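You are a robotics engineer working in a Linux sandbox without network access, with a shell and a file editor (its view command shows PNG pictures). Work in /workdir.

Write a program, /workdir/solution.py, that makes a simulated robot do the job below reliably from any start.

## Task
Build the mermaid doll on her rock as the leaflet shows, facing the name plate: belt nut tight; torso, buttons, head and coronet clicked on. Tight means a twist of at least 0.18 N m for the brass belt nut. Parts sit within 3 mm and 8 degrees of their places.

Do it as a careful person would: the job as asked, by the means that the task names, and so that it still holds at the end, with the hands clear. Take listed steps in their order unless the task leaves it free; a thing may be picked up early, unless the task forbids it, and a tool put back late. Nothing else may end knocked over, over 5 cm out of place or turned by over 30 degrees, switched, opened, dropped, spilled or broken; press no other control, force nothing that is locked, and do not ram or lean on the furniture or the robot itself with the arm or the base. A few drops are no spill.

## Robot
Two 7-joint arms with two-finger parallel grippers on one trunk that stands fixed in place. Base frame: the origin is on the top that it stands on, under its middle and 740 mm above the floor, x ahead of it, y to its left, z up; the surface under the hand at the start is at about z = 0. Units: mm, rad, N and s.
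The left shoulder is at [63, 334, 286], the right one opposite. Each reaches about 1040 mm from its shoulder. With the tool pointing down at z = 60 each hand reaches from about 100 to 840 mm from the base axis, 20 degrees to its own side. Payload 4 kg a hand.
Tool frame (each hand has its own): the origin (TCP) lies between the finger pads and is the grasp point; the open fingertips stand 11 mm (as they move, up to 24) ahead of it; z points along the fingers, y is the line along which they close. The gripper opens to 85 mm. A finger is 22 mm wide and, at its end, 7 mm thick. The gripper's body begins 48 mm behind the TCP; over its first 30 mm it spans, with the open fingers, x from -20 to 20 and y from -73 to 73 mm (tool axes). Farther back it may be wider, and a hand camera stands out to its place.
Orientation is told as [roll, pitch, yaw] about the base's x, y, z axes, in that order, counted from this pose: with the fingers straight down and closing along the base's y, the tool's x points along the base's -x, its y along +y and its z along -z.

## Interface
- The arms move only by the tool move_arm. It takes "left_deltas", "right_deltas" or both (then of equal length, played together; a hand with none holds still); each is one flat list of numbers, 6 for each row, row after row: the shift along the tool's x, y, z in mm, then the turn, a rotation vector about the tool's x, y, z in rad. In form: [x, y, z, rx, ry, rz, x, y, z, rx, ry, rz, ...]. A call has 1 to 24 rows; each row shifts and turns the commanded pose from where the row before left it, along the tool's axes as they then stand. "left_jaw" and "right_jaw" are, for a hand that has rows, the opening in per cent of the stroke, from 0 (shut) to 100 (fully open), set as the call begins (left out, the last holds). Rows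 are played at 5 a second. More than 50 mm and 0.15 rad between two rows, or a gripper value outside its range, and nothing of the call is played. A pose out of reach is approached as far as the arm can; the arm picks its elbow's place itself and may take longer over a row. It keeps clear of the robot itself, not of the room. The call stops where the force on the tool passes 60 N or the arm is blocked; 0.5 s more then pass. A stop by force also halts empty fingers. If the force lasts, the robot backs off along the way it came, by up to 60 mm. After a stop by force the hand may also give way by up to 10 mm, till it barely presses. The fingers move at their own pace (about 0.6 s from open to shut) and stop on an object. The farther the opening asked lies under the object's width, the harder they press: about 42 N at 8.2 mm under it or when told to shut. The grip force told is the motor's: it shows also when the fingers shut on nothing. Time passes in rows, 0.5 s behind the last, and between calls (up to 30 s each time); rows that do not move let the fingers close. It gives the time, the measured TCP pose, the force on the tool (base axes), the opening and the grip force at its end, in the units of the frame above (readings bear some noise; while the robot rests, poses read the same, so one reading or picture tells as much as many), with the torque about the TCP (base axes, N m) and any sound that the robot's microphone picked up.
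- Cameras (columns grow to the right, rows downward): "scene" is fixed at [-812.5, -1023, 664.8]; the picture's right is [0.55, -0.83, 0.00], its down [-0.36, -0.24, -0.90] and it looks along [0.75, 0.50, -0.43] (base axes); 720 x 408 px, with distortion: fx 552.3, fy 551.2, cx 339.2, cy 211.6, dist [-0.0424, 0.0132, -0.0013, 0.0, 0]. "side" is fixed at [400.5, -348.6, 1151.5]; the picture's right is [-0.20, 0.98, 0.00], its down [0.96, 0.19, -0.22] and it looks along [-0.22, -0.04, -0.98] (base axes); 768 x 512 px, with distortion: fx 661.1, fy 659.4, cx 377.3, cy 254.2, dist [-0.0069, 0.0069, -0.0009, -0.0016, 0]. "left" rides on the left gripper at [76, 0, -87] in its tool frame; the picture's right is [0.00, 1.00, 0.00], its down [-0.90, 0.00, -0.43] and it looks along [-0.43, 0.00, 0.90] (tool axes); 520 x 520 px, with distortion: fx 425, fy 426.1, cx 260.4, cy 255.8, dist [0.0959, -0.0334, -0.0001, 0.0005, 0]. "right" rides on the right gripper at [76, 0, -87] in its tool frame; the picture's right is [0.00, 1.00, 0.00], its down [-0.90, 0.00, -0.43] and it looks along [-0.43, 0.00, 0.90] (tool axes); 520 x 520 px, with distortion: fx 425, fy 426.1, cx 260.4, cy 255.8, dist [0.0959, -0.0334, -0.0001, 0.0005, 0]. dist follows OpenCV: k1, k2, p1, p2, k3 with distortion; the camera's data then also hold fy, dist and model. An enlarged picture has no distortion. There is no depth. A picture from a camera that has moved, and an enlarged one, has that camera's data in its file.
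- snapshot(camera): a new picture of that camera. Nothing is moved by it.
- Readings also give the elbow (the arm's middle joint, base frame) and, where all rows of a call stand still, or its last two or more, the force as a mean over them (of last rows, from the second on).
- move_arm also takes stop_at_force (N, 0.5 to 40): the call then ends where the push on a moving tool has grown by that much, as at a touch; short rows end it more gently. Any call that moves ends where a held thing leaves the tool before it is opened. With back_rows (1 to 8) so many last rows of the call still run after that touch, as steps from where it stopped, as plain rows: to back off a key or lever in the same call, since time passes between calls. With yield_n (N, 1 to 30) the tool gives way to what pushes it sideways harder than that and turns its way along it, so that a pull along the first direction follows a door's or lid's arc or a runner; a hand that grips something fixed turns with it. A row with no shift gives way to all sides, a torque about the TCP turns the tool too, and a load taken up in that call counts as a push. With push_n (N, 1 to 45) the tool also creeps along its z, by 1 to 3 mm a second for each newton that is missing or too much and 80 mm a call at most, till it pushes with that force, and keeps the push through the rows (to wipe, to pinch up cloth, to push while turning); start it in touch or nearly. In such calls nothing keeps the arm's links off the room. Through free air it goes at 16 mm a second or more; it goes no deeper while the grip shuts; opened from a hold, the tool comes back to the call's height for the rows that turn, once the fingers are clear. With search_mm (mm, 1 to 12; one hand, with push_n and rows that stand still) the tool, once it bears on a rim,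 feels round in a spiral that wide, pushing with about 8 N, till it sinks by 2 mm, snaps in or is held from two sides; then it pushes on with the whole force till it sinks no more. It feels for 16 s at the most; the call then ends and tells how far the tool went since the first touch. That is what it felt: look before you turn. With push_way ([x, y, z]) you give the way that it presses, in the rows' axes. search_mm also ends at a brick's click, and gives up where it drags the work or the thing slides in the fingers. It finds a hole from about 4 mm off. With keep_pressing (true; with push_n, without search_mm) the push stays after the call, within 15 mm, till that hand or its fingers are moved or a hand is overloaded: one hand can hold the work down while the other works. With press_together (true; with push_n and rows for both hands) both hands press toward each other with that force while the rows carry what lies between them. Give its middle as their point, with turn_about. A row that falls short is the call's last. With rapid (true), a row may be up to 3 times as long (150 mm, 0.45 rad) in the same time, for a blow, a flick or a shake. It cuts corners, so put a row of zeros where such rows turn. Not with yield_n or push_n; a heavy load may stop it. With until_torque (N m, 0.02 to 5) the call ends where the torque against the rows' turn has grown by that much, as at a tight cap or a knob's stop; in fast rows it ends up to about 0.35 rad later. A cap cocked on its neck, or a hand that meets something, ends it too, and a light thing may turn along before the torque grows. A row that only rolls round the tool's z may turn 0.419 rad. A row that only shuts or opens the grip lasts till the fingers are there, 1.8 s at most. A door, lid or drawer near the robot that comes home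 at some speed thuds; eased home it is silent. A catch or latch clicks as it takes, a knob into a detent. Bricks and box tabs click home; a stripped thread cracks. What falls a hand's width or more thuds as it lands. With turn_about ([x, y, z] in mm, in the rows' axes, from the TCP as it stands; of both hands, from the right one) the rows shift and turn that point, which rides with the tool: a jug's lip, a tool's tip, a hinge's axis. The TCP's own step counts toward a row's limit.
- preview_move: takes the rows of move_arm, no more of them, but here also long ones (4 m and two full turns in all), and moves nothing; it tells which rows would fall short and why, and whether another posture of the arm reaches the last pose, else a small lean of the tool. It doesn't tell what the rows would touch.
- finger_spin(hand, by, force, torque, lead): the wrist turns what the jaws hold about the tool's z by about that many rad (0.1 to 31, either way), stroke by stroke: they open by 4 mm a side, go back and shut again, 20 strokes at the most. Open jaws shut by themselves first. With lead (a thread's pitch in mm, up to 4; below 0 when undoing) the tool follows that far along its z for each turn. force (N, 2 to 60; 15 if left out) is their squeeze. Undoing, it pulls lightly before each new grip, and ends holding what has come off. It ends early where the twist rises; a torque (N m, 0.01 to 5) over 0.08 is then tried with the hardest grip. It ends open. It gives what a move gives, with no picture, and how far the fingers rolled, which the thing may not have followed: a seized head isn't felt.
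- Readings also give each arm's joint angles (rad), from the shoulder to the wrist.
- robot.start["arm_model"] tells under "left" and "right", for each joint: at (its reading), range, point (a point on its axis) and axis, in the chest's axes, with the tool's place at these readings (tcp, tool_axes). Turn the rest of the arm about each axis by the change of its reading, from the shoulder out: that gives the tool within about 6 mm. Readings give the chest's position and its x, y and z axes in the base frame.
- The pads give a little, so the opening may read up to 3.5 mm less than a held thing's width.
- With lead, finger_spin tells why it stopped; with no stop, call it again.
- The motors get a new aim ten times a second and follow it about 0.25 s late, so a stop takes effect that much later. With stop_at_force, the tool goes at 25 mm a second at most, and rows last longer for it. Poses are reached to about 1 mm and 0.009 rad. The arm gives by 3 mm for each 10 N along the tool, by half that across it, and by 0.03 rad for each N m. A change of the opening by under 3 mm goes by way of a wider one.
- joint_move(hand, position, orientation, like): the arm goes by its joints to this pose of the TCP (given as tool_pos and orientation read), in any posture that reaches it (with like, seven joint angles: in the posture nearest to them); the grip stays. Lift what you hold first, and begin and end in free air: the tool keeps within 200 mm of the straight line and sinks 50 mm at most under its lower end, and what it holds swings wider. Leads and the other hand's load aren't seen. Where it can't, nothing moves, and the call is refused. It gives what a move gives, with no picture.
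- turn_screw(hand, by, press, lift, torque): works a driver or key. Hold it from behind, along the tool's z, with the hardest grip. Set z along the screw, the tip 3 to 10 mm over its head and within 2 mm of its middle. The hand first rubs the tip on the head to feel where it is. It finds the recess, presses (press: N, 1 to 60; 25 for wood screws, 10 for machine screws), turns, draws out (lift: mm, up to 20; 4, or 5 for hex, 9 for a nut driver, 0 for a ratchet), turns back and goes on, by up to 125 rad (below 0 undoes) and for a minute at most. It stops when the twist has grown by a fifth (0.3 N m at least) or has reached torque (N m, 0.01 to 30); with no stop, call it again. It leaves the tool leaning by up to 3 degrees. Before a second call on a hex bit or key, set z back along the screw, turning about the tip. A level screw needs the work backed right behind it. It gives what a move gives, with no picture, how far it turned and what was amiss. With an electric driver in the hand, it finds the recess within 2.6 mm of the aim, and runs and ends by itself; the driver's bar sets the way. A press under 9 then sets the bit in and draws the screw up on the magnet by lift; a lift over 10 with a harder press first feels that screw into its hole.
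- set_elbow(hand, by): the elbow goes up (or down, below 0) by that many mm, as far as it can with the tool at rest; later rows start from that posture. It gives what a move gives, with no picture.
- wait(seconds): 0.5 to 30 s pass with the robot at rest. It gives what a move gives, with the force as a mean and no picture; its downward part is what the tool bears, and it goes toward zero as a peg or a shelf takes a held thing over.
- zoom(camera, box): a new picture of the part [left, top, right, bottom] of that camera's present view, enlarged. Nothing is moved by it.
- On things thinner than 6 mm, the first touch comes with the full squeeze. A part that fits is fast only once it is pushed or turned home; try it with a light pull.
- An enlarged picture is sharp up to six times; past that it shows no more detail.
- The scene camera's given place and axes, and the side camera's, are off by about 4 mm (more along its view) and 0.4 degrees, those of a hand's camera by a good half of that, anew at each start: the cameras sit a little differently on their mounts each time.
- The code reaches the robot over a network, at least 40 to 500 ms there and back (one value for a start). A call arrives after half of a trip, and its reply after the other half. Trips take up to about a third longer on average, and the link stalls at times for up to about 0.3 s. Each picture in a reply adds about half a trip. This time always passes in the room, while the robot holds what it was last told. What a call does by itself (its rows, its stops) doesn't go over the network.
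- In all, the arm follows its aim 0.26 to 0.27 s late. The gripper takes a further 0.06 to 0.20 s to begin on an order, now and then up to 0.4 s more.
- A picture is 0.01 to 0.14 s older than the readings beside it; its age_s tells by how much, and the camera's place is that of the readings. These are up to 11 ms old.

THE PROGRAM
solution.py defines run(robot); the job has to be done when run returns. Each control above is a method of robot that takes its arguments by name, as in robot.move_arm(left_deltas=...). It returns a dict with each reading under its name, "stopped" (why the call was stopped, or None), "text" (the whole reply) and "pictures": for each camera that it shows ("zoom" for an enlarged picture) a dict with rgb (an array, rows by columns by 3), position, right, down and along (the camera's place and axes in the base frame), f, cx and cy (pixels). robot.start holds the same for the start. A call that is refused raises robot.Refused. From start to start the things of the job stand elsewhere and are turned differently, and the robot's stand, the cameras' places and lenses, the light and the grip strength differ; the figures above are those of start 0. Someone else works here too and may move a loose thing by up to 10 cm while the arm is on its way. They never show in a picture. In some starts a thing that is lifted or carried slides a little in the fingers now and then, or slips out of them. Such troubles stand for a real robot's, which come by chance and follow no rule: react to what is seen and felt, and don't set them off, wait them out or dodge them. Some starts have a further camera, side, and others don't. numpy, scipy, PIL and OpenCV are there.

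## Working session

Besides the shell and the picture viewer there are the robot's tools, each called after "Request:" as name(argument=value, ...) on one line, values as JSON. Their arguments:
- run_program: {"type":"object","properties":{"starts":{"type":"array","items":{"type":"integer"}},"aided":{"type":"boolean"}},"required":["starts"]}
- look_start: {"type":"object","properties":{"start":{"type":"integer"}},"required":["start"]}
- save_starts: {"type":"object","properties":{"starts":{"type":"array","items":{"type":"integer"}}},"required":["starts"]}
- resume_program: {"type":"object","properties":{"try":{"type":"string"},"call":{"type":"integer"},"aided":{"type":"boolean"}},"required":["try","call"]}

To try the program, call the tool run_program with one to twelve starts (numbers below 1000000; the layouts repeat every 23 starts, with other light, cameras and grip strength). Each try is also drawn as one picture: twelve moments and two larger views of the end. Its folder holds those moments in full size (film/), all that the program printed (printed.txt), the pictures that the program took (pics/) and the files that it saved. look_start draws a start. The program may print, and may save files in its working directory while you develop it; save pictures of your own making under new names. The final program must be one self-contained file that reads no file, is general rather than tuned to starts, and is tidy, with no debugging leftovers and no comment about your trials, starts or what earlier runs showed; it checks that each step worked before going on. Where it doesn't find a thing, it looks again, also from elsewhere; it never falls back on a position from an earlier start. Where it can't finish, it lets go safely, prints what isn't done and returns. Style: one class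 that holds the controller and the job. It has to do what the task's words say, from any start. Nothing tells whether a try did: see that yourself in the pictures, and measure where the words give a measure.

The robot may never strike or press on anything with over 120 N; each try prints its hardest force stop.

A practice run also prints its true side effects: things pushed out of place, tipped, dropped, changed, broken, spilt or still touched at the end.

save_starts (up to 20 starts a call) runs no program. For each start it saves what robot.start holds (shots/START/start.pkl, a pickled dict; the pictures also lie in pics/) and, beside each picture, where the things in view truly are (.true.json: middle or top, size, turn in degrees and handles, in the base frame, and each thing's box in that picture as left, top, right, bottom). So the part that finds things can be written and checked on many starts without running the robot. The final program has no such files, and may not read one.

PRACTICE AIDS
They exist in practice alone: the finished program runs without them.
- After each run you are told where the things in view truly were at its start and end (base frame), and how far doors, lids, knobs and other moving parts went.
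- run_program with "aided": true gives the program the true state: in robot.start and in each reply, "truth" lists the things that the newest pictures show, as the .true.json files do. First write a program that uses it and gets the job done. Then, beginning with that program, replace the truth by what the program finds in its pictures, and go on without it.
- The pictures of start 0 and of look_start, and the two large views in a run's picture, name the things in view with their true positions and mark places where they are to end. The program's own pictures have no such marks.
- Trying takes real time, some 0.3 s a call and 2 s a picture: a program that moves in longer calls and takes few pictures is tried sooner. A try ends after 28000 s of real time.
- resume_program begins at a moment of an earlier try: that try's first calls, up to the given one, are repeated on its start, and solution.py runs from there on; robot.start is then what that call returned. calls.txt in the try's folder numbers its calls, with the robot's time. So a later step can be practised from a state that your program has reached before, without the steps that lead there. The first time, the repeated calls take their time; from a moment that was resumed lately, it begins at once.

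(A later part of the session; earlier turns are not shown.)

Request:
run_program(starts=[0,3,9,21,20,14,8,16,2,5,10,7], aided=true)

```text
start 0: the program ran to its end; ended at 1305 s after 528 calls; force stops 0; side effects: none; picture: runs/030_start0/film.png
truly, at the start (base frame, mm): display rock middle [208.0, -464.0, 88.0], turned -99.0 degrees; pink tail fin middle [206.0, -297.0, 6.0], turned -99.0 degrees; purple tail section middle [238.0, -188.0, 12.0], turned -75.0 degrees; blue tail section middle [381.0, -300.0, 12.0], turned -99.0 degrees; teal tail section middle [340.0, -219.0, 12.0], turned -98.0 degrees; green tail section middle [300.0, -302.0, 12.0], turned -99.0 degrees; yellow hip frill middle [427.0, -226.0, 5.0], turned -125.0 degrees; right doll arm middle [253.0, -692.0, 53.0], turned -107.0 degrees; left doll arm middle [232.0, -761.0, 53.0], turned -106.0 degrees; pearl necklace middle [87.0, -696.0, 12.0], turned -107.0 degrees; red yarn wig middle [156.0, -772.0, 47.0], turned -107.0 degrees; felt seaweed middle [140.0, -105.0, 35.0], turned -85.0 degrees; orange starfish middle [152.0, -180.0, 7.0], turned -114.0 degrees; white sea urchin middle [435.0, -131.0, 10.0], turned -110.0 degrees; brass belt nut middle [354.0, -135.0, 6.0], turned -104.0 degrees; doll torso middle [191.0, -646.0, 48.0], turned -107.0 degrees
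truly, at the end (base frame, mm): display rock middle [208.0, -465.0, 88.0], turned -99.0 degrees; pink tail fin middle [206.0, -297.0, 6.0], turned -99.0 degrees; purple tail section middle [238.0, -188.0, 12.0], turned -75.0 degrees; blue tail section middle [381.0, -300.0, 12.0], turned -99.0 degrees; teal tail section middle [340.0, -219.0, 12.0], turned -98.0 degrees; green tail section middle [300.0, -302.0, 12.0], turned -99.0 degrees; yellow hip frill middle [427.0, -226.0, 5.0], turned -125.0 degrees; right doll arm middle [164.0, -661.0, 20.0], turned 60.0 degrees; left doll arm middle [233.0, -762.0, 53.0], turned -107.0 degrees; pearl necklace middle [88.0, -697.0, 12.0], turned -107.0 degrees; red yarn wig middle [211.0, -465.0, 243.0], turned -100.0 degrees; felt seaweed middle [140.0, -105.0, 35.0], turned -85.0 degrees; orange starfish middle [152.0, -180.0, 7.0], turned -114.0 degrees; white sea urchin middle [435.0, -131.0, 10.0], turned -110.0 degrees; brass belt nut middle [354.0, -135.0, 6.0], turned -104.0 degrees; doll torso middle [208.0, -465.0, 199.0], turned -99.0 degrees
This takes too long.
FAILED right arm
This takes too long.
FAILED right button
no time for coronet!

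start 3: the program ran to its end; ended at 1509 s after 615 calls; force stops 0; side effects: none; picture: runs/030_start3/film.png
truly, at the start (base frame, mm): display rock middle [279.0, 101.0, 88.0], turned -99.0 degrees; pink tail fin middle [150.0, 257.0, 6.0], turned -112.0 degrees; purple tail section middle [184.0, 441.0, 12.0], turned -90.0 degrees; blue tail section middle [447.0, 247.0, 12.0], turned -92.0 degrees; teal tail section middle [394.0, 346.0, 12.0], turned -99.0 degrees; green tail section middle [371.0, 264.0, 12.0], turned -99.0 degrees; yellow hip frill middle [538.0, 348.0, 5.0], turned -84.0 degrees; right doll arm middle [259.0, -127.0, 53.0], turned -125.0 degrees; left doll arm middle [217.0, -186.0, 53.0], turned -125.0 degrees; pearl necklace middle [101.0, -78.0, 12.0], turned -125.0 degrees; red yarn wig middle [142.0, -172.0, 47.0], turned -125.0 degrees; red coral middle [320.0, 357.0, 31.0], turned -99.0 degrees; felt seaweed middle [290.0, 430.0, 35.0], turned -106.0 degrees; orange starfish middle [214.0, 361.0, 7.0], turned -70.0 degrees; white sea urchin middle [491.0, 442.0, 10.0], turned -131.0 degrees; brass belt nut middle [416.0, 424.0, 6.0], turned -99.0 degrees
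truly, at the end (base frame, mm): display rock middle [279.0, 101.0, 88.0], turned -99.0 degrees; pink tail fin middle [150.0, 257.0, 6.0], turned -112.0 degrees; purple tail section middle [184.0, 441.0, 12.0], turned -90.0 degrees; blue tail section middle [451.0, 249.0, 12.0], turned -95.0 degrees; teal tail section middle [394.0, 346.0, 12.0], turned -99.0 degrees; green tail section middle [371.0, 264.0, 12.0], turned -99.0 degrees; yellow hip frill middle [538.0, 348.0, 5.0], turned -84.0 degrees; right doll arm middle [259.0, -127.0, 53.0], turned -125.0 degrees; left doll arm middle [256.0, 70.0, 180.0], turned -99.0 degrees; pearl necklace middle [354.0, -184.0, 4.0], turned -84.0 degrees; red yarn wig middle [443.0, 176.0, 24.0], turned -46.0 degrees; red coral middle [320.0, 357.0, 31.0], turned -99.0 degrees; felt seaweed middle [290.0, 430.0, 35.0], turned -106.0 degrees; orange starfish middle [214.0, 361.0, 7.0], turned -70.0 degrees; white sea urchin middle [491.0, 442.0, 10.0], turned -131.0 degrees; brass belt nut middle [416.0, 424.0, 6.0], turned -99.0 degrees
FAILED wig
This takes too long.
FAILED left button
This takes too long.
FAILED necklace

start 9: the program ran to its end; ended at 1267 s after 492 calls; force stops 0; side effects: none; picture: runs/030_start9/film.png
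truly, at the start (base frame, mm): display rock middle [279.0, 101.0, 88.0], turned -99.0 degrees; pink tail fin middle [214.0, 275.0, 6.0], turned -82.0 degrees; purple tail section middle [171.0, 456.0, 12.0], turned -106.0 degrees; blue tail section middle [452.0, 266.0, 12.0], turned -99.0 degrees; teal tail section middle [394.0, 346.0, 12.0], turned -99.0 degrees; green tail section middle [371.0, 264.0, 12.0], turned -99.0 degrees; yellow hip frill middle [496.0, 336.0, 5.0], turned -101.0 degrees; right doll arm middle [364.0, -137.0, 53.0], turned -102.0 degrees; left doll arm middle [348.0, -208.0, 53.0], turned -102.0 degrees; pearl necklace middle [199.0, -153.0, 12.0], turned -102.0 degrees; red yarn wig middle [273.0, -224.0, 47.0], turned -102.0 degrees; red coral middle [320.0, 357.0, 31.0], turned -99.0 degrees; felt seaweed middle [327.0, 421.0, 35.0], turned -120.0 degrees; orange starfish middle [151.0, 361.0, 7.0], turned -113.0 degrees; white sea urchin middle [569.0, 393.0, 10.0], turned -104.0 degrees; brass belt nut middle [416.0, 424.0, 6.0], turned -99.0 degrees
truly, at the end (base frame, mm): display rock middle [279.0, 101.0, 88.0], turned -99.0 degrees; pink tail fin middle [214.0, 275.0, 6.0], turned -82.0 degrees; purple tail section middle [171.0, 456.0, 12.0], turned -106.0 degrees; blue tail section middle [452.0, 266.0, 12.0], turned -99.0 degrees; teal tail section middle [394.0, 346.0, 12.0], turned -99.0 degrees; green tail section middle [371.0, 264.0, 12.0], turned -99.0 degrees; yellow hip frill middle [496.0, 336.0, 5.0], turned -101.0 degrees; right doll arm middle [267.0, 139.0, 181.0], turned -99.0 degrees; left doll arm middle [349.0, -208.0, 53.0], turned -102.0 degrees; pearl necklace middle [199.0, -154.0, 12.0], turned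 -103.0 degrees; red yarn wig middle [-32.0, -180.0, 24.0], turned 89.0 degrees; red coral middle [320.0, 357.0, 31.0], turned -99.0 degrees; felt seaweed middle [327.0, 421.0, 35.0], turned -120.0 degrees; orange starfish middle [151.0, 361.0, 7.0], turned -113.0 degrees; white sea urchin middle [569.0, 393.0, 10.0], turned -104.0 degrees; brass belt nut middle [416.0, 424.0, 6.0], turned -99.0 degrees
This takes too long.
FAILED wig
no time for coronet!

start 21: the program ran to its end; ended at 344 s after 176 calls; force stops 0; side effects: none; picture: runs/030_start21/film.png
truly, at the start (base frame, mm): display rock middle [279.0, 101.0, 88.0], turned -99.0 degrees; pink tail fin middle [204.0, 229.0, 6.0], turned -71.0 degrees; purple tail section middle [336.0, 431.0, 12.0], turned -99.0 degrees; blue tail section middle [452.0, 266.0, 12.0], turned -99.0 degrees; teal tail section middle [394.0, 346.0, 12.0], turned -99.0 degrees; green tail section middle [371.0, 264.0, 12.0], turned -99.0 degrees; yellow hip frill middle [475.0, 346.0, 5.0], turned -72.0 degrees; right doll arm middle [337.0, -128.0, 53.0], turned -114.0 degrees; left doll arm middle [308.0, -194.0, 53.0], turned -113.0 degrees; pearl necklace middle [173.0, -112.0, 12.0], turned -113.0 degrees; red yarn wig middle [232.0, -195.0, 47.0], turned -113.0 degrees; red coral middle [319.0, 357.0, 31.0], turned -99.0 degrees; felt seaweed middle [225.0, 444.0, 35.0], turned -65.0 degrees; orange starfish middle [199.0, 362.0, 7.0], turned -112.0 degrees; white sea urchin middle [484.0, 454.0, 10.0], turned -94.0 degrees; brass belt nut middle [416.0, 424.0, 6.0], turned -99.0 degrees
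truly, at the end (base frame, mm): display rock middle [279.0, 101.0, 88.0], turned -99.0 degrees; pink tail fin middle [204.0, 229.0, 6.0], turned -71.0 degrees; purple tail section middle [336.0, 431.0, 12.0], turned -99.0 degrees; blue tail section middle [452.0, 266.0, 12.0], turned -99.0 degrees; teal tail section middle [394.0, 346.0, 12.0], turned -99.0 degrees; green tail section middle [371.0, 264.0, 12.0], turned -99.0 degrees; yellow hip frill middle [475.0, 346.0, 5.0], turned -72.0 degrees; right doll arm middle [337.0, -128.0, 53.0], turned -113.0 degrees; left doll arm middle [308.0, -194.0, 53.0], turned -113.0 degrees; pearl necklace middle [172.0, -112.0, 12.0], turned -113.0 degrees; red yarn wig middle [231.0, -196.0, 47.0], turned -113.0 degrees; red coral middle [319.0, 357.0, 31.0], turned -99.0 degrees; felt seaweed middle [225.0, 444.0, 35.0], turned -65.0 degrees; orange starfish middle [199.0, 362.0, 7.0], turned -112.0 degrees; white sea urchin middle [484.0, 454.0, 10.0], turned -94.0 degrees; brass belt nut middle [416.0, 424.0, 6.0], turned -99.0 degrees
FAILED torso

start 20: the program ran to its end; ended at 1538 s after 626 calls; force stops 0; side effects: none; picture: runs/030_start20/film.png
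truly, at the start (base frame, mm): display rock middle [208.0, -464.0, 88.0], turned -99.0 degrees; pink tail fin middle [229.0, -317.0, 6.0], turned -108.0 degrees; purple tail section middle [241.0, -155.0, 12.0], turned -111.0 degrees; blue tail section middle [381.0, -300.0, 12.0], turned -99.0 degrees; teal tail section middle [323.0, -219.0, 12.0], turned -99.0 degrees; green tail section middle [300.0, -302.0, 12.0], turned -99.0 degrees; yellow hip frill middle [420.0, -236.0, 5.0], turned -109.0 degrees; right doll arm middle [235.0, -698.0, 53.0], turned -99.0 degrees; left doll arm middle [223.0, -769.0, 53.0], turned -99.0 degrees; pearl necklace middle [71.0, -724.0, 12.0], turned -99.0 degrees; red yarn wig middle [149.0, -790.0, 47.0], turned -99.0 degrees; red coral middle [108.0, -183.0, 31.0], turned -69.0 degrees; felt seaweed middle [138.0, -137.0, 35.0], turned -112.0 degrees; orange starfish middle [193.0, -211.0, 7.0], turned -79.0 degrees; white sea urchin middle [471.0, -175.0, 10.0], turned -74.0 degrees; brass belt nut middle [345.0, -142.0, 6.0], turned -99.0 degrees
truly, at the end (base frame, mm): display rock middle [208.0, -464.0, 88.0], turned -99.0 degrees; pink tail fin middle [229.0, -317.0, 6.0], turned -108.0 degrees; purple tail section middle [241.0, -155.0, 12.0], turned -111.0 degrees; blue tail section middle [381.0, -300.0, 12.0], turned -99.0 degrees; teal tail section middle [323.0, -219.0, 12.0], turned -99.0 degrees; green tail section middle [300.0, -302.0, 12.0], turned -99.0 degrees; yellow hip frill middle [420.0, -236.0, 5.0], turned -109.0 degrees; right doll arm middle [234.0, -695.0, 53.0], turned -103.0 degrees; left doll arm middle [39.0, -501.0, 7.0], turned 143.0 degrees; pearl necklace middle [70.0, -726.0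, 12.0], turned -98.0 degrees; red yarn wig middle [211.0, -464.0, 243.0], turned -97.0 degrees; red coral middle [108.0, -183.0, 31.0], turned -69.0 degrees; felt seaweed middle [138.0, -137.0, 35.0], turned -112.0 degrees; orange starfish middle [193.0, -211.0, 7.0], turned -79.0 degrees; white sea urchin middle [471.0, -175.0, 10.0], turned -74.0 degrees; brass belt nut middle [345.0, -142.0, 6.0], turned -99.0 degrees
FAILED left arm
This takes too long.
FAILED left button
no time for rarm!

start 14: the program ran to its end; ended at 547 s after 204 calls; force stops 0; side effects: none; picture: runs/030_start14/film.png
truly, at the start (base frame, mm): display rock middle [279.0, 101.0, 88.0], turned -99.0 degrees; pink tail fin middle [145.0, 233.0, 6.0], turned -95.0 degrees; purple tail section middle [201.0, 421.0, 12.0], turned -82.0 degrees; blue tail section middle [452.0, 266.0, 12.0], turned -99.0 degrees; teal tail section middle [394.0, 346.0, 12.0], turned -99.0 degrees; green tail section middle [371.0, 264.0, 12.0], turned -99.0 degrees; yellow hip frill middle [451.0, 363.0, 5.0], turned -136.0 degrees; right doll arm middle [326.0, -114.0, 53.0], turned -108.0 degrees; left doll arm middle [303.0, -182.0, 53.0], turned -108.0 degrees; pearl necklace middle [161.0, -113.0, 12.0], turned -108.0 degrees; red yarn wig middle [227.0, -190.0, 47.0], turned -108.0 degrees; red coral middle [184.0, 342.0, 31.0], turned -95.0 degrees; felt seaweed middle [315.0, 443.0, 35.0], turned -81.0 degrees; orange starfish middle [276.0, 371.0, 7.0], turned -117.0 degrees; white sea urchin middle [562.0, 422.0, 10.0], turned -97.0 degrees; brass belt nut middle [416.0, 424.0, 6.0], turned -99.0 degrees
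truly, at the end (base frame, mm): display rock middle [279.0, 101.0, 88.0], turned -99.0 degrees; pink tail fin middle [145.0, 233.0, 6.0], turned -95.0 degrees; purple tail section middle [201.0, 421.0, 12.0], turned -82.0 degrees; blue tail section middle [452.0, 266.0, 12.0], turned -99.0 degrees; teal tail section middle [394.0, 346.0, 12.0], turned -99.0 degrees; green tail section middle [371.0, 264.0, 12.0], turned -99.0 degrees; yellow hip frill middle [451.0, 363.0, 5.0], turned -136.0 degrees; right doll arm middle [328.0, -114.0, 53.0], turned -108.0 degrees; left doll arm middle [303.0, -182.0, 53.0], turned -108.0 degrees; pearl necklace middle [161.0, -113.0, 12.0], turned -108.0 degrees; red yarn wig middle [227.0, -190.0, 47.0], turned -108.0 degrees; red coral middle [184.0, 342.0, 31.0], turned -95.0 degrees; felt seaweed middle [315.0, 443.0, 35.0], turned -81.0 degrees; orange starfish middle [276.0, 371.0, 7.0], turned -117.0 degrees; white sea urchin middle [562.0, 422.0, 10.0], turned -97.0 degrees; brass belt nut middle [416.0, 424.0, 6.0], turned -99.0 degrees
This takes too long.
FAILED torso

start 8: the program ran to its end; ended at 1474 s after 638 calls; force stops 0; side effects: none; picture: runs/030_start8/film.png
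truly, at the start (base frame, mm): display rock middle [208.0, -464.0, 88.0], turned -99.0 degrees; pink tail fin middle [230.0, -268.0, 6.0], turned -135.0 degrees; purple tail section middle [266.0, -156.0, 12.0], turned -114.0 degrees; blue tail section middle [381.0, -300.0, 12.0], turned -99.0 degrees; teal tail section middle [352.0, -184.0, 12.0], turned -87.0 degrees; green tail section middle [301.0, -301.0, 12.0], turned -111.0 degrees; yellow hip frill middle [429.0, -228.0, 5.0], turned -90.0 degrees; right doll arm middle [272.0, -719.0, 53.0], turned -119.0 degrees; left doll arm middle [236.0, -782.0, 53.0], turned -119.0 degrees; pearl necklace middle [110.0, -686.0, 12.0], turned -119.0 degrees; red yarn wig middle [160.0, -775.0, 47.0], turned -119.0 degrees; red coral middle [103.0, -242.0, 31.0], turned -73.0 degrees; felt seaweed middle [26.0, -125.0, 35.0], turned -69.0 degrees; orange starfish middle [185.0, -199.0, 7.0], turned -99.0 degrees; white sea urchin middle [483.0, -157.0, 10.0], turned -101.0 degrees; brass belt nut middle [376.0, -110.0, 6.0], turned -114.0 degrees
truly, at the end (base frame, mm): display rock middle [208.0, -465.0, 88.0], turned -99.0 degrees; pink tail fin middle [184.0, -244.0, 6.0], turned -83.0 degrees; purple tail section middle [266.0, -156.0, 12.0], turned -114.0 degrees; blue tail section middle [381.0, -300.0, 12.0], turned -99.0 degrees; teal tail section middle [352.0, -184.0, 12.0], turned -87.0 degrees; green tail section middle [293.0, -261.0, 12.0], turned -112.0 degrees; yellow hip frill middle [429.0, -228.0, 5.0], turned -90.0 degrees; right doll arm middle [272.0, -719.0, 53.0], turned -119.0 degrees; left doll arm middle [236.0, -782.0, 53.0], turned -119.0 degrees; pearl necklace middle [110.0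, -686.0, 12.0], turned -119.0 degrees; red yarn wig middle [160.0, -775.0, 47.0], turned -119.0 degrees; red coral middle [241.0, -399.0, 59.0], turned -98.0 degrees; felt seaweed middle [219.0, -540.0, 63.0], turned -97.0 degrees; orange starfish middle [113.0, -347.0, 7.0], turned 177.0 degrees; white sea urchin middle [168.0, -529.0, 38.0], turned 30.0 degrees; brass belt nut middle [376.0, -110.0, 6.0], turned -114.0 degrees
FAILED starfish
This takes too long.
FAILED fin
no time for purple?

start 16: the program ran to its end; ended at 1368 s after 585 calls; force stops 0; side effects: none; picture: runs/030_start16/film.png
truly, at the start (base frame, mm): display rock middle [279.0, 101.0, 88.0], turned -99.0 degrees; pink tail fin middle [222.0, 273.0, 6.0], turned -90.0 degrees; purple tail section middle [337.0, 431.0, 12.0], turned -99.0 degrees; blue tail section middle [452.0, 266.0, 12.0], turned -99.0 degrees; teal tail section middle [399.0, 339.0, 12.0], turned -121.0 degrees; green tail section middle [385.0, 250.0, 12.0], turned -104.0 degrees; yellow hip frill middle [508.0, 341.0, 5.0], turned -91.0 degrees; right doll arm middle [301.0, -135.0, 53.0], turned -120.0 degrees; left doll arm middle [264.0, -197.0, 53.0], turned -120.0 degrees; pearl necklace middle [139.0, -100.0, 12.0], turned -120.0 degrees; red yarn wig middle [188.0, -189.0, 47.0], turned -120.0 degrees; red coral middle [320.0, 357.0, 31.0], turned -99.0 degrees; felt seaweed middle [270.0, 422.0, 35.0], turned -127.0 degrees; orange starfish middle [177.0, 382.0, 7.0], turned -115.0 degrees; white sea urchin middle [563.0, 391.0, 10.0], turned -126.0 degrees; brass belt nut middle [416.0, 424.0, 6.0], turned -99.0 degrees
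truly, at the end (base frame, mm): display rock middle [279.0, 101.0, 88.0], turned -99.0 degrees; pink tail fin middle [166.0, 254.0, 6.0], turned -121.0 degrees; purple tail section middle [337.0, 431.0, 12.0], turned -99.0 degrees; blue tail section middle [452.0, 266.0, 12.0], turned -99.0 degrees; teal tail section middle [400.0, 339.0, 12.0], turned -117.0 degrees; green tail section middle [394.0, 200.0, 12.0], turned -103.0 degrees; yellow hip frill middle [508.0, 341.0, 5.0], turned -91.0 degrees; right doll arm middle [301.0, -135.0, 53.0], turned -120.0 degrees; left doll arm middle [264.0, -197.0, 53.0], turned -120.0 degrees; pearl necklace middle [139.0, -100.0, 12.0], turned -120.0 degrees; red yarn wig middle [188.0, -189.0, 47.0], turned -120.0 degrees; red coral middle [312.0, 168.0, 59.0], turned -100.0 degrees; felt seaweed middle [290.0, 25.0, 63.0], turned -98.0 degrees; orange starfish middle [258.0, 175.0, 35.0], turned -171.0 degrees; white sea urchin middle [239.0, 36.0, 38.0], turned 93.0 degrees; brass belt nut middle [416.0, 424.0, 6.0], turned -99.0 degrees
This takes too long.
FAILED fin
no time for purple!

start 2: the program ran to its end; ended at 1310 s after 545 calls; force stops 0; side effects: none; picture: runs/030_start2/film.png
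truly, at the start (base frame, mm): display rock middle [208.0, -464.0, 88.0], turned -99.0 degrees; pink tail fin middle [203.0, -315.0, 6.0], turned -109.0 degrees; purple tail section middle [247.0, -166.0, 12.0], turned -101.0 degrees; blue tail section middle [381.0, -300.0, 12.0], turned -99.0 degrees; teal tail section middle [323.0, -219.0, 12.0], turned -99.0 degrees; green tail section middle [300.0, -302.0, 12.0], turned -99.0 degrees; yellow hip frill middle [393.0, -206.0, 5.0], turned -103.0 degrees; right doll arm middle [272.0, -705.0, 53.0], turned -107.0 degrees; left doll arm middle [251.0, -774.0, 53.0], turned -107.0 degrees; pearl necklace middle [107.0, -708.0, 12.0], turned -107.0 degrees; red yarn wig middle [175.0, -784.0, 47.0], turned -107.0 degrees; red coral middle [59.0, -209.0, 31.0], turned -134.0 degrees; felt seaweed middle [152.0, -97.0, 35.0], turned -80.0 degrees; orange starfish middle [161.0, -192.0, 7.0], turned -134.0 degrees; white sea urchin middle [430.0, -122.0, 10.0], turned -131.0 degrees; brass belt nut middle [347.0, -143.0, 6.0], turned -98.0 degrees
truly, at the end (base frame, mm): display rock middle [208.0, -464.0, 88.0], turned -99.0 degrees; pink tail fin middle [181.0, -460.0, 34.0], turned -99.0 degrees; purple tail section middle [208.0, -464.0, 52.0], turned -89.0 degrees; blue tail section middle [208.0, -464.0, 76.0], turned -89.0 degrees; teal tail section middle [208.0, -464.0, 100.0], turned -128.0 degrees; green tail section middle [208.0, -464.0, 124.0], turned -131.0 degrees; yellow hip frill middle [208.0, -464.0, 141.0], turned -96.0 degrees; right doll arm middle [272.0, -705.0, 53.0], turned -107.0 degrees; left doll arm middle [251.0, -774.0, 53.0], turned -107.0 degrees; pearl necklace middle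 [107.0, -708.0, 12.0], turned -107.0 degrees; red yarn wig middle [175.0, -784.0, 47.0], turned -107.0 degrees; red coral middle [59.0, -209.0, 31.0], turned -134.0 degrees; felt seaweed middle [152.0, -97.0, 35.0], turned -80.0 degrees; orange starfish middle [161.0, -192.0, 7.0], turned -134.0 degrees; white sea urchin middle [167.0, -529.0, 38.0], turned -100.0 degrees; brass belt nut middle [208.0, -464.0, 152.0], turned -121.0 degrees
no time for starfish!

start 5: the program ran to its end; ended at 1278 s after 675 calls; force stops 0; side effects: none; picture: runs/030_start5/film.png
truly, at the start (base frame, mm): display rock middle [279.0, 101.0, 88.0], turned -99.0 degrees; pink tail fin middle [152.0, 229.0, 6.0], turned -104.0 degrees; purple tail section middle [236.0, 478.0, 12.0], turned -134.0 degrees; blue tail section middle [452.0, 266.0, 12.0], turned -99.0 degrees; teal tail section middle [394.0, 346.0, 12.0], turned -99.0 degrees; green tail section middle [371.0, 264.0, 12.0], turned -99.0 degrees; yellow hip frill middle [474.0, 344.0, 5.0], turned -99.0 degrees; right doll arm middle [351.0, -127.0, 53.0], turned -111.0 degrees; left doll arm middle [325.0, -194.0, 53.0], turned -111.0 degrees; pearl necklace middle [186.0, -118.0, 12.0], turned -111.0 degrees; red yarn wig middle [248.0, -199.0, 47.0], turned -111.0 degrees; red coral middle [320.0, 357.0, 31.0], turned -99.0 degrees; felt seaweed middle [166.0, 380.0, 35.0], turned -83.0 degrees; orange starfish middle [264.0, 340.0, 7.0], turned -132.0 degrees; white sea urchin middle [500.0, 423.0, 10.0], turned -98.0 degrees; brass belt nut middle [416.0, 424.0, 6.0], turned -99.0 degrees
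truly, at the end (base frame, mm): display rock middle [279.0, 101.0, 88.0], turned -99.0 degrees; pink tail fin middle [132.0, 245.0, 6.0], turned -78.0 degrees; purple tail section middle [279.0, 101.0, 40.0], turned -103.0 degrees; blue tail section middle [279.0, 101.0, 64.0], turned -93.0 degrees; teal tail section middle [394.0, 346.0, 12.0], turned -99.0 degrees; green tail section middle [371.0, 264.0, 12.0], turned -99.0 degrees; yellow hip frill middle [474.0, 344.0, 5.0], turned -99.0 degrees; right doll arm middle [351.0, -127.0, 53.0], turned -111.0 degrees; left doll arm middle [325.0, -194.0, 53.0], turned -111.0 degrees; pearl necklace middle [186.0, -118.0, 12.0], turned -111.0 degrees; red yarn wig middle [248.0, -199.0, 47.0], turned -111.0 degrees; red coral middle [320.0, 357.0, 31.0], turned -99.0 degrees; felt seaweed middle [166.0, 380.0, 35.0], turned -83.0 degrees; orange starfish middle [261.0, 176.0, 35.0], turned 45.0 degrees; white sea urchin middle [239.0, 37.0, 38.0], turned 108.0 degrees; brass belt nut middle [416.0, 424.0, 6.0], turned -99.0 degrees
This takes too long.
FAILED fin
no time for teal!

start 10: the program ran to its end; ended at 1289 s after 583 calls; force stops 0; side effects: none; picture: runs/030_start10/film.png
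truly, at the start (base frame, mm): display rock middle [279.0, 101.0, 88.0], turned -99.0 degrees; pink tail fin middle [164.0, 245.0, 6.0], turned -103.0 degrees; purple tail section middle [337.0, 431.0, 12.0], turned -99.0 degrees; blue tail section middle [452.0, 266.0, 12.0], turned -99.0 degrees; teal tail section middle [394.0, 346.0, 12.0], turned -99.0 degrees; green tail section middle [371.0, 264.0, 12.0], turned -99.0 degrees; yellow hip frill middle [491.0, 334.0, 5.0], turned -97.0 degrees; right doll arm middle [356.0, -128.0, 53.0], turned -100.0 degrees; left doll arm middle [344.0, -200.0, 53.0], turned -99.0 degrees; pearl necklace middle [192.0, -153.0, 12.0], turned -99.0 degrees; red yarn wig middle [270.0, -220.0, 47.0], turned -99.0 degrees; red coral middle [320.0, 357.0, 31.0], turned -99.0 degrees; felt seaweed middle [255.0, 476.0, 35.0], turned -70.0 degrees; orange starfish middle [168.0, 397.0, 7.0], turned -68.0 degrees; white sea urchin middle [526.0, 404.0, 10.0], turned -123.0 degrees; brass belt nut middle [416.0, 424.0, 6.0], turned -99.0 degrees
truly, at the end (base frame, mm): display rock middle [279.0, 101.0, 88.0], turned -99.0 degrees; pink tail fin middle [251.0, 105.0, 34.0], turned -99.0 degrees; purple tail section middle [278.0, 101.0, 52.0], turned -74.0 degrees; blue tail section middle [279.0, 101.0, 76.0], turned -97.0 degrees; teal tail section middle [279.0, 102.0, 100.0], turned 107.0 degrees; green tail section middle [279.0, 102.0, 124.0], turned -39.0 degrees; yellow hip frill middle [491.0, 334.0, 5.0], turned -97.0 degrees; right doll arm middle [356.0, -128.0, 53.0], turned -100.0 degrees; left doll arm middle [344.0, -200.0, 53.0], turned -99.0 degrees; pearl necklace middle [192.0, -153.0, 12.0], turned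 -99.0 degrees; red yarn wig middle [270.0, -220.0, 47.0], turned -99.0 degrees; red coral middle [312.0, 167.0, 59.0], turned -98.0 degrees; felt seaweed middle [255.0, 476.0, 35.0], turned -70.0 degrees; orange starfish middle [259.0, 177.0, 35.0], turned 117.0 degrees; white sea urchin middle [526.0, 404.0, 10.0], turned -123.0 degrees; brass belt nut middle [416.0, 424.0, 6.0], turned -99.0 degrees
no time for frill!

start 7: the program ran to its end; ended at 1324 s after 620 calls; force stops 0; side effects: none; picture: runs/030_start7/film.png
truly, at the start (base frame, mm): display rock middle [279.0, 101.0, 88.0], turned -99.0 degrees; pink tail fin middle [209.0, 248.0, 6.0], turned -96.0 degrees; purple tail section middle [328.0, 386.0, 12.0], turned -98.0 degrees; blue tail section middle [452.0, 266.0, 12.0], turned -99.0 degrees; teal tail section middle [394.0, 346.0, 12.0], turned -99.0 degrees; green tail section middle [371.0, 264.0, 12.0], turned -99.0 degrees; yellow hip frill middle [525.0, 340.0, 5.0], turned -126.0 degrees; right doll arm middle [258.0, -130.0, 53.0], turned -125.0 degrees; left doll arm middle [217.0, -189.0, 53.0], turned -125.0 degrees; pearl necklace middle [100.0, -81.0, 12.0], turned -125.0 degrees; red yarn wig middle [141.0, -175.0, 47.0], turned -125.0 degrees; red coral middle [170.0, 349.0, 31.0], turned -117.0 degrees; felt seaweed middle [224.0, 479.0, 35.0], turned -119.0 degrees; orange starfish middle [272.0, 348.0, 7.0], turned -110.0 degrees; white sea urchin middle [567.0, 408.0, 10.0], turned -77.0 degrees; brass belt nut middle [416.0, 424.0, 6.0], turned -99.0 degrees
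truly, at the end (base frame, mm): display rock middle [279.0, 101.0, 88.0], turned -99.0 degrees; pink tail fin middle [252.0, 105.0, 34.0], turned -99.0 degrees; purple tail section middle [279.0, 101.0, 52.0], turned -92.0 degrees; blue tail section middle [279.0, 101.0, 76.0], turned -97.0 degrees; teal tail section middle [279.0, 101.0, 100.0], turned -94.0 degrees; green tail section middle [680.0, 466.0, 26.0], turned -45.0 degrees; yellow hip frill middle [525.0, 340.0, 5.0], turned -126.0 degrees; right doll arm middle [258.0, -130.0, 53.0], turned -125.0 degrees; left doll arm middle [217.0, -189.0, 53.0], turned -125.0 degrees; pearl necklace middle [100.0, -81.0, 12.0], turned -125.0 degrees; red yarn wig middle [141.0, -175.0, 47.0], turned -125.0 degrees; red coral middle [312.0, 168.0, 59.0], turned -100.0 degrees; felt seaweed middle [290.0, 25.0, 63.0], turned -98.0 degrees; orange starfish middle [283.0, 351.0, 7.0], turned -150.0 degrees; white sea urchin middle [239.0, 36.0, 38.0], turned -63.0 degrees; brass belt nut middle [279.0, 101.0, 152.0], turned -90.0 degrees
FAILED green tail section
```

```bash
cd /workdir; for x in '21 torso' '14 torso' '8 starfish' '8 fin' '16 fin' '5 fin' '7 green tail section'; do set -- $x; n=$1; shift; echo "=== $n $*"; ./le 030_start$n "$*" | head -32; done
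```

```text
=== 21 torso
114 grasp right cost 4 tilt -0 w 30 lean 0
137 DROP at [279.9 -73.8 127.6]
156 LYING #28-32 [225.6 -73.8  21.2] lean 87 cpu 12 []
156 SLIDE False
156 grasp right cost 30 tilt 30 w 32 lean 87
173 SET_DOWN
191 set [ 231.2 -316.3   10.6] lean 72 False
220 LYING #37-41 [ 209.4 -282.3   13.4] lean 85 cpu 11 []
220 SLIDE False
220 grasp left cost 32 tilt 30 w 32 lean 85
255 SET_DOWN
272 set [  -9.8 -178.9    0. ] lean 0 True
272 grasp left cost 18 tilt -6 w 30 lean 0
274 the left arm finds no way there.
279 grasp left cost 33 tilt -6 w 30 lean 0
282 ['travel'] move_arm  {'left hand out of reach, approached as far as the arm can': 'row 5 (row 5: the arm would meet the o
291 ['arrive'] move_arm  {'left hand out of reach, approached as far as the arm can': 'row 1 (row 1: the arm would meet the o
292 ['arrive'] move_arm  {'left hand out of reach, approached as far as the arm can': 'row 1 (row 1: the arm would meet the o
292 ['arrive'] move_arm  {'left hand out of reach, approached as far as the arm can': 'row 1 (row 1: the arm would meet the o
293 ['arrive'] move_arm  {'left hand out of reach, approached as far as the arm can': 'row 1 (row 1: the arm would meet the o
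293 short [ -10.1 -180.6  127.7] [  16.5 -180.3  277.4] [ 1.   1.  -1.4  1.1  0.6  1.7  1.9] [ 1.7  0.7 -0.   1.4 -0.   1.1  
left_tool_pos: [38.7, -178.6, 396.7]
left_orientation: [-087, 0.422, -0.534]
left_wrist_force: [-0.1, -1.3, -0.7]
left_torque: [01, -01, 0]
left_opening: 42
left_grasp_force: 0
left_joint angles: [1.328, 0.641, -0.148, 0.766, -0.319, 1.915, 2.119]
left_elbow: [125, 87.1, 62
293 the left hand fell short.
296 ['recover'] move_arm  {'left hand out of reach, approached as far as the arm can': 'row 7 (row 7: the arm would meet the 
296 SLIDE False
=== 14 torso
125 grasp right cost 4 tilt 0 w 30 lean 0
152 DROP at [265.8 -51.5 201. ]
153 ['drop'] move_arm  {'heard': 'thud'} F [-0.6  0.3  0.2] w 32.9 z 200.7
173 LYING #28-32 [312.4 -70.4  25. ] lean 82 cpu 12 []
173 SLIDE False
173 grasp right cost 40 tilt 15 w 32 lean 82
202 SET_DOWN
226 set [270.4 290.    2.2] lean 13 False
269 LYING #37-41 [242.3 327.4  13.4] lean 86 cpu 11 []
269 SLIDE False
269 grasp right cost 13 tilt -0 w 32 lean 86
311 SET_DOWN
316 NOT UPRIGHT right [ 0.6  1.2 -0.6  1.2 -0.5  0.9  1.9] [ 0.8  1.1  0.   1.2 -1.1  1.2  2.2]
325 set [273.9 287.9   5.2] lean 33 False
369 LYING #46-50 [242.9 324.5  12.4] lean 87 cpu 12 []
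369 SLIDE False
369 grasp right cost 5 tilt -0 w 30 lean 87
412 SET_DOWN
426 set [275.3 287.6   9.1] lean 44 False
468 LYING #55-59 [241.7 312.9  13. ] lean 86 cpu 11 []
468 SLIDE False
468 grasp right cost 5 tilt 0 w 30 lean 86
512 SET_DOWN
526 set [273.3 285.9   7.6] lean 42 False
526 This takes too long.
528 FAILED
547 END real 600 cpu 64
=== 8 starfish
356 grasp left cost 28 tilt -12 w 40 lean 0
386 DROP at [ 185.3 -208.3  212.6]
388 ['drop'] move_arm  {'heard': 'thud'} F [-0.6 -0.4 -0.5] w 43.9 z 213.1
424 LYING #73-75 [ 150.6 -357.8    7. ] lean 0 cpu 3 [([147, -357, 7], 161
424 SLIDE False
465 RAKE True
508 LYING #76-78 [ 146.7 -335.2    7. ] lean 0 cpu 3 [([143, -335, 7], 161
508 SLIDE False
508 grasp coral left cost 18 tilt 24 w 21 lean 0 6
554 SLIDE coral True
554 SLIDE False
554 grasp left cost 162 tilt 30 w 40 lean 0
572 ['lift'] move_arm stopped in row 4 (left hand): the held thing left the tool  F [1.9 0.2 4. ] w 0 z 30.7
572 a move was stopped: stopped in row 4 (left hand): the held thing left the tool
621 LYING #85-87 [ 131.2 -344.3    7. ] lean 0 cpu 3 [([128, -345, 7], -177
621 SLIDE False
621 grasp left cost 245 tilt 30 w 40 lean 0
632 there is no free way for the left hand.
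633 SLIDE False
633 grasp left cost 257 tilt 30 w 40 lean 0
633 there is no free way for the left hand.
635 SLIDE False
635 grasp left cost 272 tilt 30 w 40 lean 0
635 there is no free way for the left hand.
637 SLIDE False
637 grasp left cost 287 tilt 30 w 40 lean 0
637 there is no free way for the left hand.
638 SLIDE False
638 grasp left cost 302 tilt 30 w 40 lean 0
638 there is no free way for the left hand.
640 SLIDE False
640 grasp left cost 317 tilt 30 w 40 lean 0
=== 8 fin
1057 grasp left cost 5 tilt -0 w 26 lean 0 3
1095 SLIDE True
1095 grasp right cost 33 tilt 34 w 26 lean 0
1140 DROP at [ 212.2 -358.2  269.9]
1142 ['drop'] move_arm  {'heard': 'thud'} F [-0.7 -0.3 -0.8] w 29.5 z 269.7
1156 LYING #132-136 [ 197.5 -334.    17.8] lean 155 cpu 8 [([197, -333, 18], -136
1156 SLIDE False
1156 SLIDE starfish False
1156 grasp green tail section left cost 5 tilt -0 w 54 lean 0 6
1203 SLIDE green tail section True
1203 SLIDE False
1203 SLIDE starfish False
1203 grasp green tail section left cost 2 tilt -0 w 54 lean 0 6
1222 SLIDE green tail section True
1222 SLIDE False
1222 grasp green tail section left cost 2 tilt -0 w 54 lean 0 6
1241 SLIDE green tail section True
1241 SLIDE False
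1241 SLIDE starfish False
1268 RAKE True
1304 LYING #146-150 [ 197.3 -332.9   18.4] lean 24 cpu 9 [([197, -333, 18], -136
1304 SLIDE False
1304 SLIDE starfish False
1348 RAKE True
1383 LYING #151-155 [ 197.2 -332.8   18.2] lean 24 cpu 9 [([197, -333, 18], -136
1383 SLIDE False
1383 grasp left cost 21 tilt 0 w 30 lean 24
1424 SET_DOWN
1439 set [ 213.1 -240.9   10.2] lean 11 False
1439 there is no free grip on the.
1464 This takes too long.
1465 FAILED
=== 16 fin
944 grasp right cost 25 tilt -26 w 26 lean 0
962 DROP at [256.3 272.5  70. ]
1014 LYING #136-140 [226.2 273.4   6. ] lean 180 cpu 9 [([226, 273, 6], -90
1014 SLIDE False
1014 grasp left cost 24 tilt 47 w 26 lean 180
1032 SET_DOWN
1045 NOT UPRIGHT left [ 0.4  1.3 -0.8  1.3 -0.7  0.7  2. ] [ 0.8  1.1 -0.   1.3 -1.5  1.1  2.3]
1054 set [ 325.5 -345.9   63.7] lean 66 False
1091 LYING #145-149 [ 331.3 -335.2    6. ] lean 180 cpu 9 [([331, -335, 6], 150
1091 SLIDE False
1091 grasp right cost 24 tilt 47 w 26 lean 180
1118 SET_DOWN
1138 set [155.4 255.5  65.8] lean 68 False
1186 LYING #154-158 [169.4 253.9   6. ] lean 180 cpu 9 [([169, 254, 6], -112
1186 SLIDE False
1186 grasp left cost 23 tilt 41 w 26 lean 180
1209 SET_DOWN
1220 NOT UPRIGHT left [ 0.4  1.3 -0.8  1.3 -0.8  0.7  2. ] [ 0.8  1.1 -0.   1.3 -1.5  1.1  2.3]
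1230 set [ 325.4 -346.    71.8] lean 72 False
1263 LYING #163-167 [ 337.4 -328.3    6. ] lean 180 cpu 9 [([337, -328, 6], 165
1263 SLIDE False
1263 grasp right cost 24 tilt 47 w 26 lean 180
1289 SET_DOWN
1309 set [155.4 255.7  66.8] lean 65 False
1355 This takes too long.
1356 FAILED
1368 END real 1439 cpu 134
=== 5 fin
676 grasp right cost 23 tilt -26 w 26 lean 0
716 DROP at [212.4 184.8 270.5]
718 ['drop'] move_arm  {'heard': 'thud'} F [ 1.  -0.1 -0.5] w 29.4 z 271.1
752 LYING #105-109 [183.9 190.4   6. ] lean 0 cpu 9 [([183, 191, 6], -100
752 grasp right cost 15 tilt -0 w 30 lean 0 3
795 SLIDE True
795 grasp right cost 21 tilt -26 w 26 lean 0
915 the does not go down on its peg.
1025 the does not go down on its peg.
1078 This takes too long.
1081 SET_DOWN
1095 set [158.7 250.3   0. ] lean 0 True
1095 FAILED
=== 7 green tail section
987 grasp left cost 5 tilt 0 w 54 lean 0
1003 DROP at [352.5 231.2 203.9]
1004 ['drop'] move_arm  {'heard': 'thud, thud'} F [-0.4 -0.5 -0.5] w 56.5 z 204.1
1009 LYING #170-170 none cpu 1 [([680, 466, 26], -45
1015 LYING #171-171 none cpu 1 [([680, 466, 26], -45
1023 LYING #172-172 none cpu 1 [([680, 466, 26], -45
1036 LYING #173-176 [681.1 465.9  25.9] lean 77 cpu 3 [([680, 466, 26], -45
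1036 SLIDE False
1036 grasp left cost 231 tilt -52 w 54 lean 77
1036 there is no free way for the left hand.
1038 SLIDE False
1038 grasp left cost 246 tilt -52 w 54 lean 77
1038 there is no free way for the left hand.
1039 SLIDE False
1039 grasp left cost 261 tilt -52 w 54 lean 77
1039 there is no free way for the left hand.
1040 SLIDE False
1040 grasp left cost 276 tilt -52 w 54 lean 77
1040 there is no free way for the left hand.
1041 SLIDE False
1041 grasp left cost 291 tilt -52 w 54 lean 77
1041 there is no free way for the left hand.
1042 SLIDE False
1042 grasp left cost 306 tilt -52 w 54 lean 77
1042 there is no free way for the left hand.
1044 SLIDE False
1044 grasp left cost 321 tilt -52 w 54 lean 77
1044 there is no free way for the left hand.
1045 SLIDE False
1045 grasp left cost 336 tilt -52 w 54 lean 77
1045 there is no free way for the left hand.
1046 SLIDE False
```

```bash
cd /workdir; ./le 030_start21 torso | tail -n +33 | cut -c1-100 | grep -v "^left_\|^right_" | head -20; for x in '3 wig' '9 wig' '0 right arm' '20 left arm' '0 right button' '3 left button' '20 left button' '3 necklace'; do set -- $x; n=$1; shift; echo "=== $n $*"; ./le 030_start$n "$*" | grep -v "SLIDE.*False\|^left_\|^right_" | cut -c1-105 | head -24; done
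```

```text
296 grasp left cost 48 tilt -6 w 30 lean 0
299 the left arm finds no way there.
301 ['recover'] move_arm  {'left hand out of reach, approached as far as the arm can': 'row 1 (row 1
301 SLIDE False
301 grasp left cost 63 tilt -6 w 30 lean 0
303 the left arm finds no way there.
305 ['recover'] move_arm  {'left hand out of reach, approached as far as the arm can': 'row 1 (row 1
305 SLIDE False
305 grasp left cost 78 tilt -6 w 30 lean 0
308 the left arm finds no way there.
310 ['recover'] move_arm  {'left hand out of reach, approached as far as the arm can': 'row 1 (row 1
310 SLIDE False
310 grasp left cost 93 tilt -6 w 30 lean 0
313 the left arm finds no way there.
315 ['recover'] move_arm  {'left hand out of reach, approached as far as the arm can': 'row 1 (row 1
315 SLIDE False
315 grasp left cost 108 tilt -6 w 30 lean 0
317 the left arm finds no way there.
321 ['recover'] move_arm  {'left hand out of reach, approached as far as the arm can': 'row 3 (row 3
321 SLIDE False
=== 3 wig
248 grasp left cost 9 tilt 0 w 56 lean 0
267 DROP at [ 139.9 -171.1  154.6]
317 LYING #54-59 [  95.8 -106.6   36.3] lean 103 cpu 18 [([94, -106, 36], -126
317 grasp left cost 24 tilt 15 w 54 lean 103
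353 the fingers did not shut on the.
376 LYING #62-67 [  94.9 -106.3   36. ] lean 103 cpu 16 [([94, -105, 35], -130
376 grasp left cost 35 tilt 15 w 54 lean 103
389 the fingers did not shut on the.
414 LYING #70-75 [  94.5 -106.5   37. ] lean 105 cpu 17 [([93, -104, 36], -133
414 grasp left cost 29 tilt -15 w 51 lean 105
443 SET_DOWN
446 the left arm finds no way there.
446 SET_DOWN
446 the left arm finds no way there.
446 SET_DOWN
446 the left arm finds no way there.
446 SET_DOWN
446 the left arm finds no way there.
446 SET_DOWN
446 the left arm finds no way there.
446 SET_DOWN
446 the left arm finds no way there.
446 SET_DOWN
456 ['swing'] joint_move stopped (left hand): the held thing left the tool {'heard': 'thud'} F [-0.1 -0.2
=== 9 wig
275 grasp left cost 8 tilt -0 w 56 lean 0
308 DROP at [274.  -73.5 168.7]
309 ['drop'] move_arm  {'heard': 'thud'} F [ 0.3 -0.8 -1.1] w 57.4 z 167.7
334 LYING #54-59 [306.4 -75.7  31.9] lean 96 cpu 16 [([307, -76, 33], -81
334 grasp left cost 27 tilt -0 w 54 lean 96
356 SET_DOWN
380 set [ -13.6 -179.7   64.5] lean 24 False
446 LYING #64-69 [ -44.9 -178.3   23.7] lean 89 cpu 14 [([-43, -179, 24], 88
446 grasp left cost 15 tilt -15 w 54 lean 89
482 SET_DOWN
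494 set [ -12.3 -178.5   63.9] lean 32 False
561 LYING #74-79 [ -35.1 -178.1   23.3] lean 89 cpu 16 [([-33, -179, 24], 89
561 grasp left cost 15 tilt -15 w 54 lean 89
596 SET_DOWN
609 set [ -13.6 -179.1   63.9] lean 32 False
676 This takes too long.
677 FAILED
=== 0 right arm
469 grasp right cost 2 tilt 0 w 16 lean 0
490 SET_DOWN
514 set [ 151.3 -882.4   44.4] lean 28 False
532 LYING #91-96 [ 122.6 -860.5   12.8] lean 98 cpu 14 [([123, -860, 12], 104
532 grasp right cost 2 tilt -0 w 16 lean 98
566 SET_DOWN
593 set [ 163.9 -881.2   24.4] lean 91 False
610 LYING #101-106 [ 185.7 -897.6   11.8] lean 97 cpu 13 [([186, -898, 12], -131
610 grasp right cost 25 tilt -52 w 16 lean 97
643 SET_DOWN
647 NOT UPRIGHT right [-0.8  1.1  0.6  1.1  0.2  1.4  1.1] [-1.   1.   0.   1.   0.7  1.5  0.8]
656 set [ 153.  -882.7   55. ] lean 4 False
681 LYING #111-116 [ 137.8 -870.    12. ] lean 96 cpu 15 [([138, -870, 12], 127
681 grasp right cost 2 tilt -0 w 16 lean 96
699 SET_DOWN
712 set [ 159.7 -881.2   28.7] lean 83 False
736 LYING #121-126 [ 141.5 -863.5   11.7] lean 96 cpu 14 [([142, -863, 12], 48
736 grasp right cost 22 tilt -52 w 16 lean 96
755 SET_DOWN
780 set [ 151.1 -881.2   55.2] lean 4 False
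800 LYING #131-136 [ 173.2 -894.9    7.1] lean 59 cpu 15 [([174, -895, 7], -6
800 grasp right cost 192 tilt -52 w 11 lean 59
830 DROP at [ 184.6 -730.5  305.8]
832 ['drop'] move_arm  {'heard': 'thud'} F [0.4 1.1 0.8] w 15.7 z 306.2
=== 20 left arm
839 grasp right cost 2 tilt -0 w 16 lean 0
858 SET_DOWN
862 NOT UPRIGHT right [-0.9  1.   1.   1.6 -0.3  0.9 -1.3] [-1.5  0.8  0.   1.5  0.6  1.  -2.1]
869 set [ -45.1 -850.2   43.9] lean 29 False
896 LYING #157-162 [ -35.4 -829.2    8.1] lean 60 cpu 14 [([-35, -829, 7], -166
896 grasp right cost 47 tilt 47 w 11 lean 60
915 DROP at [  66.7 -701.8  223.3]
916 ['drop'] move_arm  {'heard': 'thud'} F [-0.7 -0.3  0.4] w 15.6 z 224.9
940 LYING #166-171 [  66.7 -678.5   15.8] lean 60 cpu 15 [([67, -678, 15], -172
940 grasp right cost 70 tilt 30 w 11 lean 60
967 SET_DOWN
971 the right arm finds no way there.
976 there is no free way for the right hand.
979 there is no free way for the right hand.
979 SET_DOWN
985 the right arm finds no way there.
985 SET_DOWN
1006 set [  -7.4 -864.5    6.4] lean 62 False
1006 the can't be fitted with this grip.
1026 LYING #182-187 [ -19.7 -837.6    7. ] lean 58 cpu 14 [([-20, -837, 7], -170
1026 grasp right cost 46 tilt 47 w 11 lean 58
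1069 a move was stopped: stopped in row 21 (right hand): the force on the tool changed by as much as was 
1081 a move was stopped: stopped in row 21 (right hand): the force on the tool changed by as much as was 
1094 a move was stopped: stopped in row 21 (right hand): the force on the tool changed by as much as was 
=== 0 right button
873 grasp right cost 8 tilt -0 w 16 lean 0
889 SET_DOWN
908 set [ 159.3 -882.2    0. ] lean 0 True
908 grasp right cost 2 tilt -0 w 16 lean 0
948 SET_DOWN
978 set [ 160.5 -882.1    0. ] lean 0 True
978 grasp right cost 2 tilt -0 w 16 lean 0
1004 SET_DOWN
1022 set [ 159.5 -881.8    0. ] lean 0 True
1022 grasp right cost 2 tilt -0 w 16 lean 0
1049 SET_DOWN
1068 set [ 162.7 -883.4    0. ] lean 0 True
1068 grasp right cost 2 tilt -0 w 16 lean 0
1095 SET_DOWN
1113 set [ 160.2 -883.8    0. ] lean 0 True
1113 grasp right cost 2 tilt -0 w 16 lean 0
1140 SET_DOWN
1157 set [ 161.6 -881.3    0. ] lean 0 True
1157 there is no free grip on the.
1158 grasp right cost 2 tilt -0 w 16 lean 0
1184 SET_DOWN
1201 set [ 160.9 -883.3    0. ] lean 0 True
1201 grasp right cost 2 tilt -0 w 16 lean 0
1227 SET_DOWN
=== 3 left button
650 grasp left cost 7 tilt 0 w 16 lean 0
670 DROP at [131.9 -35.9  99.8]
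697 LYING #119-122 [132.8 -35.4  13.2] lean 0 cpu 2 []
697 grasp left cost 11 tilt -15 w 16 lean 0
722 SET_DOWN
744 set [375.6 -36.2   0. ] lean 0 True
744 grasp left cost 2 tilt -0 w 16 lean 0
780 SET_DOWN
801 set [379.4 -36.9   0. ] lean 0 True
801 grasp left cost 2 tilt -0 w 16 lean 0
838 SET_DOWN
859 set [378.2 -37.4   0. ] lean 0 True
859 grasp left cost 2 tilt -0 w 16 lean 0
894 SET_DOWN
915 set [381.  -36.3   0. ] lean 0 True
915 grasp left cost 204 tilt -6 w 16 lean 0
956 a move was stopped: stopped in row 16 (left hand): the force on the tool changed by as much as was as
966 a move was stopped: stopped in row 12 (left hand): the force on the tool changed by as much as was as
976 a move was stopped: stopped in row 13 (left hand): the force on the tool changed by as much as was as
979 SET_DOWN
1015 set [379.2 -36.8   0. ] lean 0 True
1015 the can't be fitted with this grip.
1017 grasp left cost 2 tilt -0 w 16 lean 0
1051 This takes too long.
=== 20 left button
1115 grasp right cost 3 tilt -0 w 16 lean 0
1130 SET_DOWN
1148 set [ -36.4 -851.1    0. ] lean 0 True
1148 grasp right cost 3 tilt -0 w 16 lean 0
1188 SET_DOWN
1218 set [ -34.3 -851.6    0. ] lean 0 True
1218 grasp right cost 3 tilt -0 w 16 lean 0
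1245 SET_DOWN
1261 set [ -38.3 -851.1    0. ] lean 0 True
1261 grasp right cost 3 tilt -0 w 16 lean 0
1288 SET_DOWN
1305 set [ -36.2 -850.3    0. ] lean 0 True
1305 grasp right cost 3 tilt -0 w 16 lean 0
1331 SET_DOWN
1348 set [ -36.7 -851.7    0. ] lean 0 True
1348 grasp right cost 3 tilt -0 w 16 lean 0
1375 SET_DOWN
1391 set [ -36.  -850.8    0. ] lean 0 True
1391 there is no free grip on the.
1392 grasp right cost 3 tilt -0 w 16 lean 0
1418 SET_DOWN
1434 set [ -37.3 -851.1    0. ] lean 0 True
1434 grasp right cost 3 tilt -0 w 16 lean 0
1460 SET_DOWN
=== 3 necklace
1085 grasp left cost 15 tilt 15 w 27 lean 0
1106 DROP at [103.1 -74.5  82.4]
1136 LYING #158-164 [ 82.2 -79.8  11.7] lean 0 cpu 5 [([82, -80, 12], -33
1136 grasp left cost 25 tilt 15 w 27 lean 0
1152 SET_DOWN
1166 set [ 354.5 -185.6    0. ] lean 0 True
1166 grasp left cost 2 tilt -0 w 27 lean 0
1190 SET_DOWN
1206 set [ 355.  -184.1    0. ] lean 0 True
1206 grasp left cost 2 tilt -0 w 27 lean 0
1231 SET_DOWN
1247 set [ 355.3 -185.3    0. ] lean 0 True
1247 grasp left cost 2 tilt -0 w 27 lean 0
1283 SET_DOWN
1309 set [ 355.9 -184.7    0. ] lean 0 True
1309 grasp left cost 2 tilt -0 w 27 lean 0
1334 SET_DOWN
1350 set [ 356.1 -183.2    0. ] lean 0 True
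1350 grasp left cost 2 tilt -0 w 27 lean 0
1375 SET_DOWN
1391 set [ 355.8 -182.9    0. ] lean 0 True
1391 there is no free grip on the.
1392 grasp left cost 2 tilt -0 w 27 lean 0
1429 SET_DOWN
```

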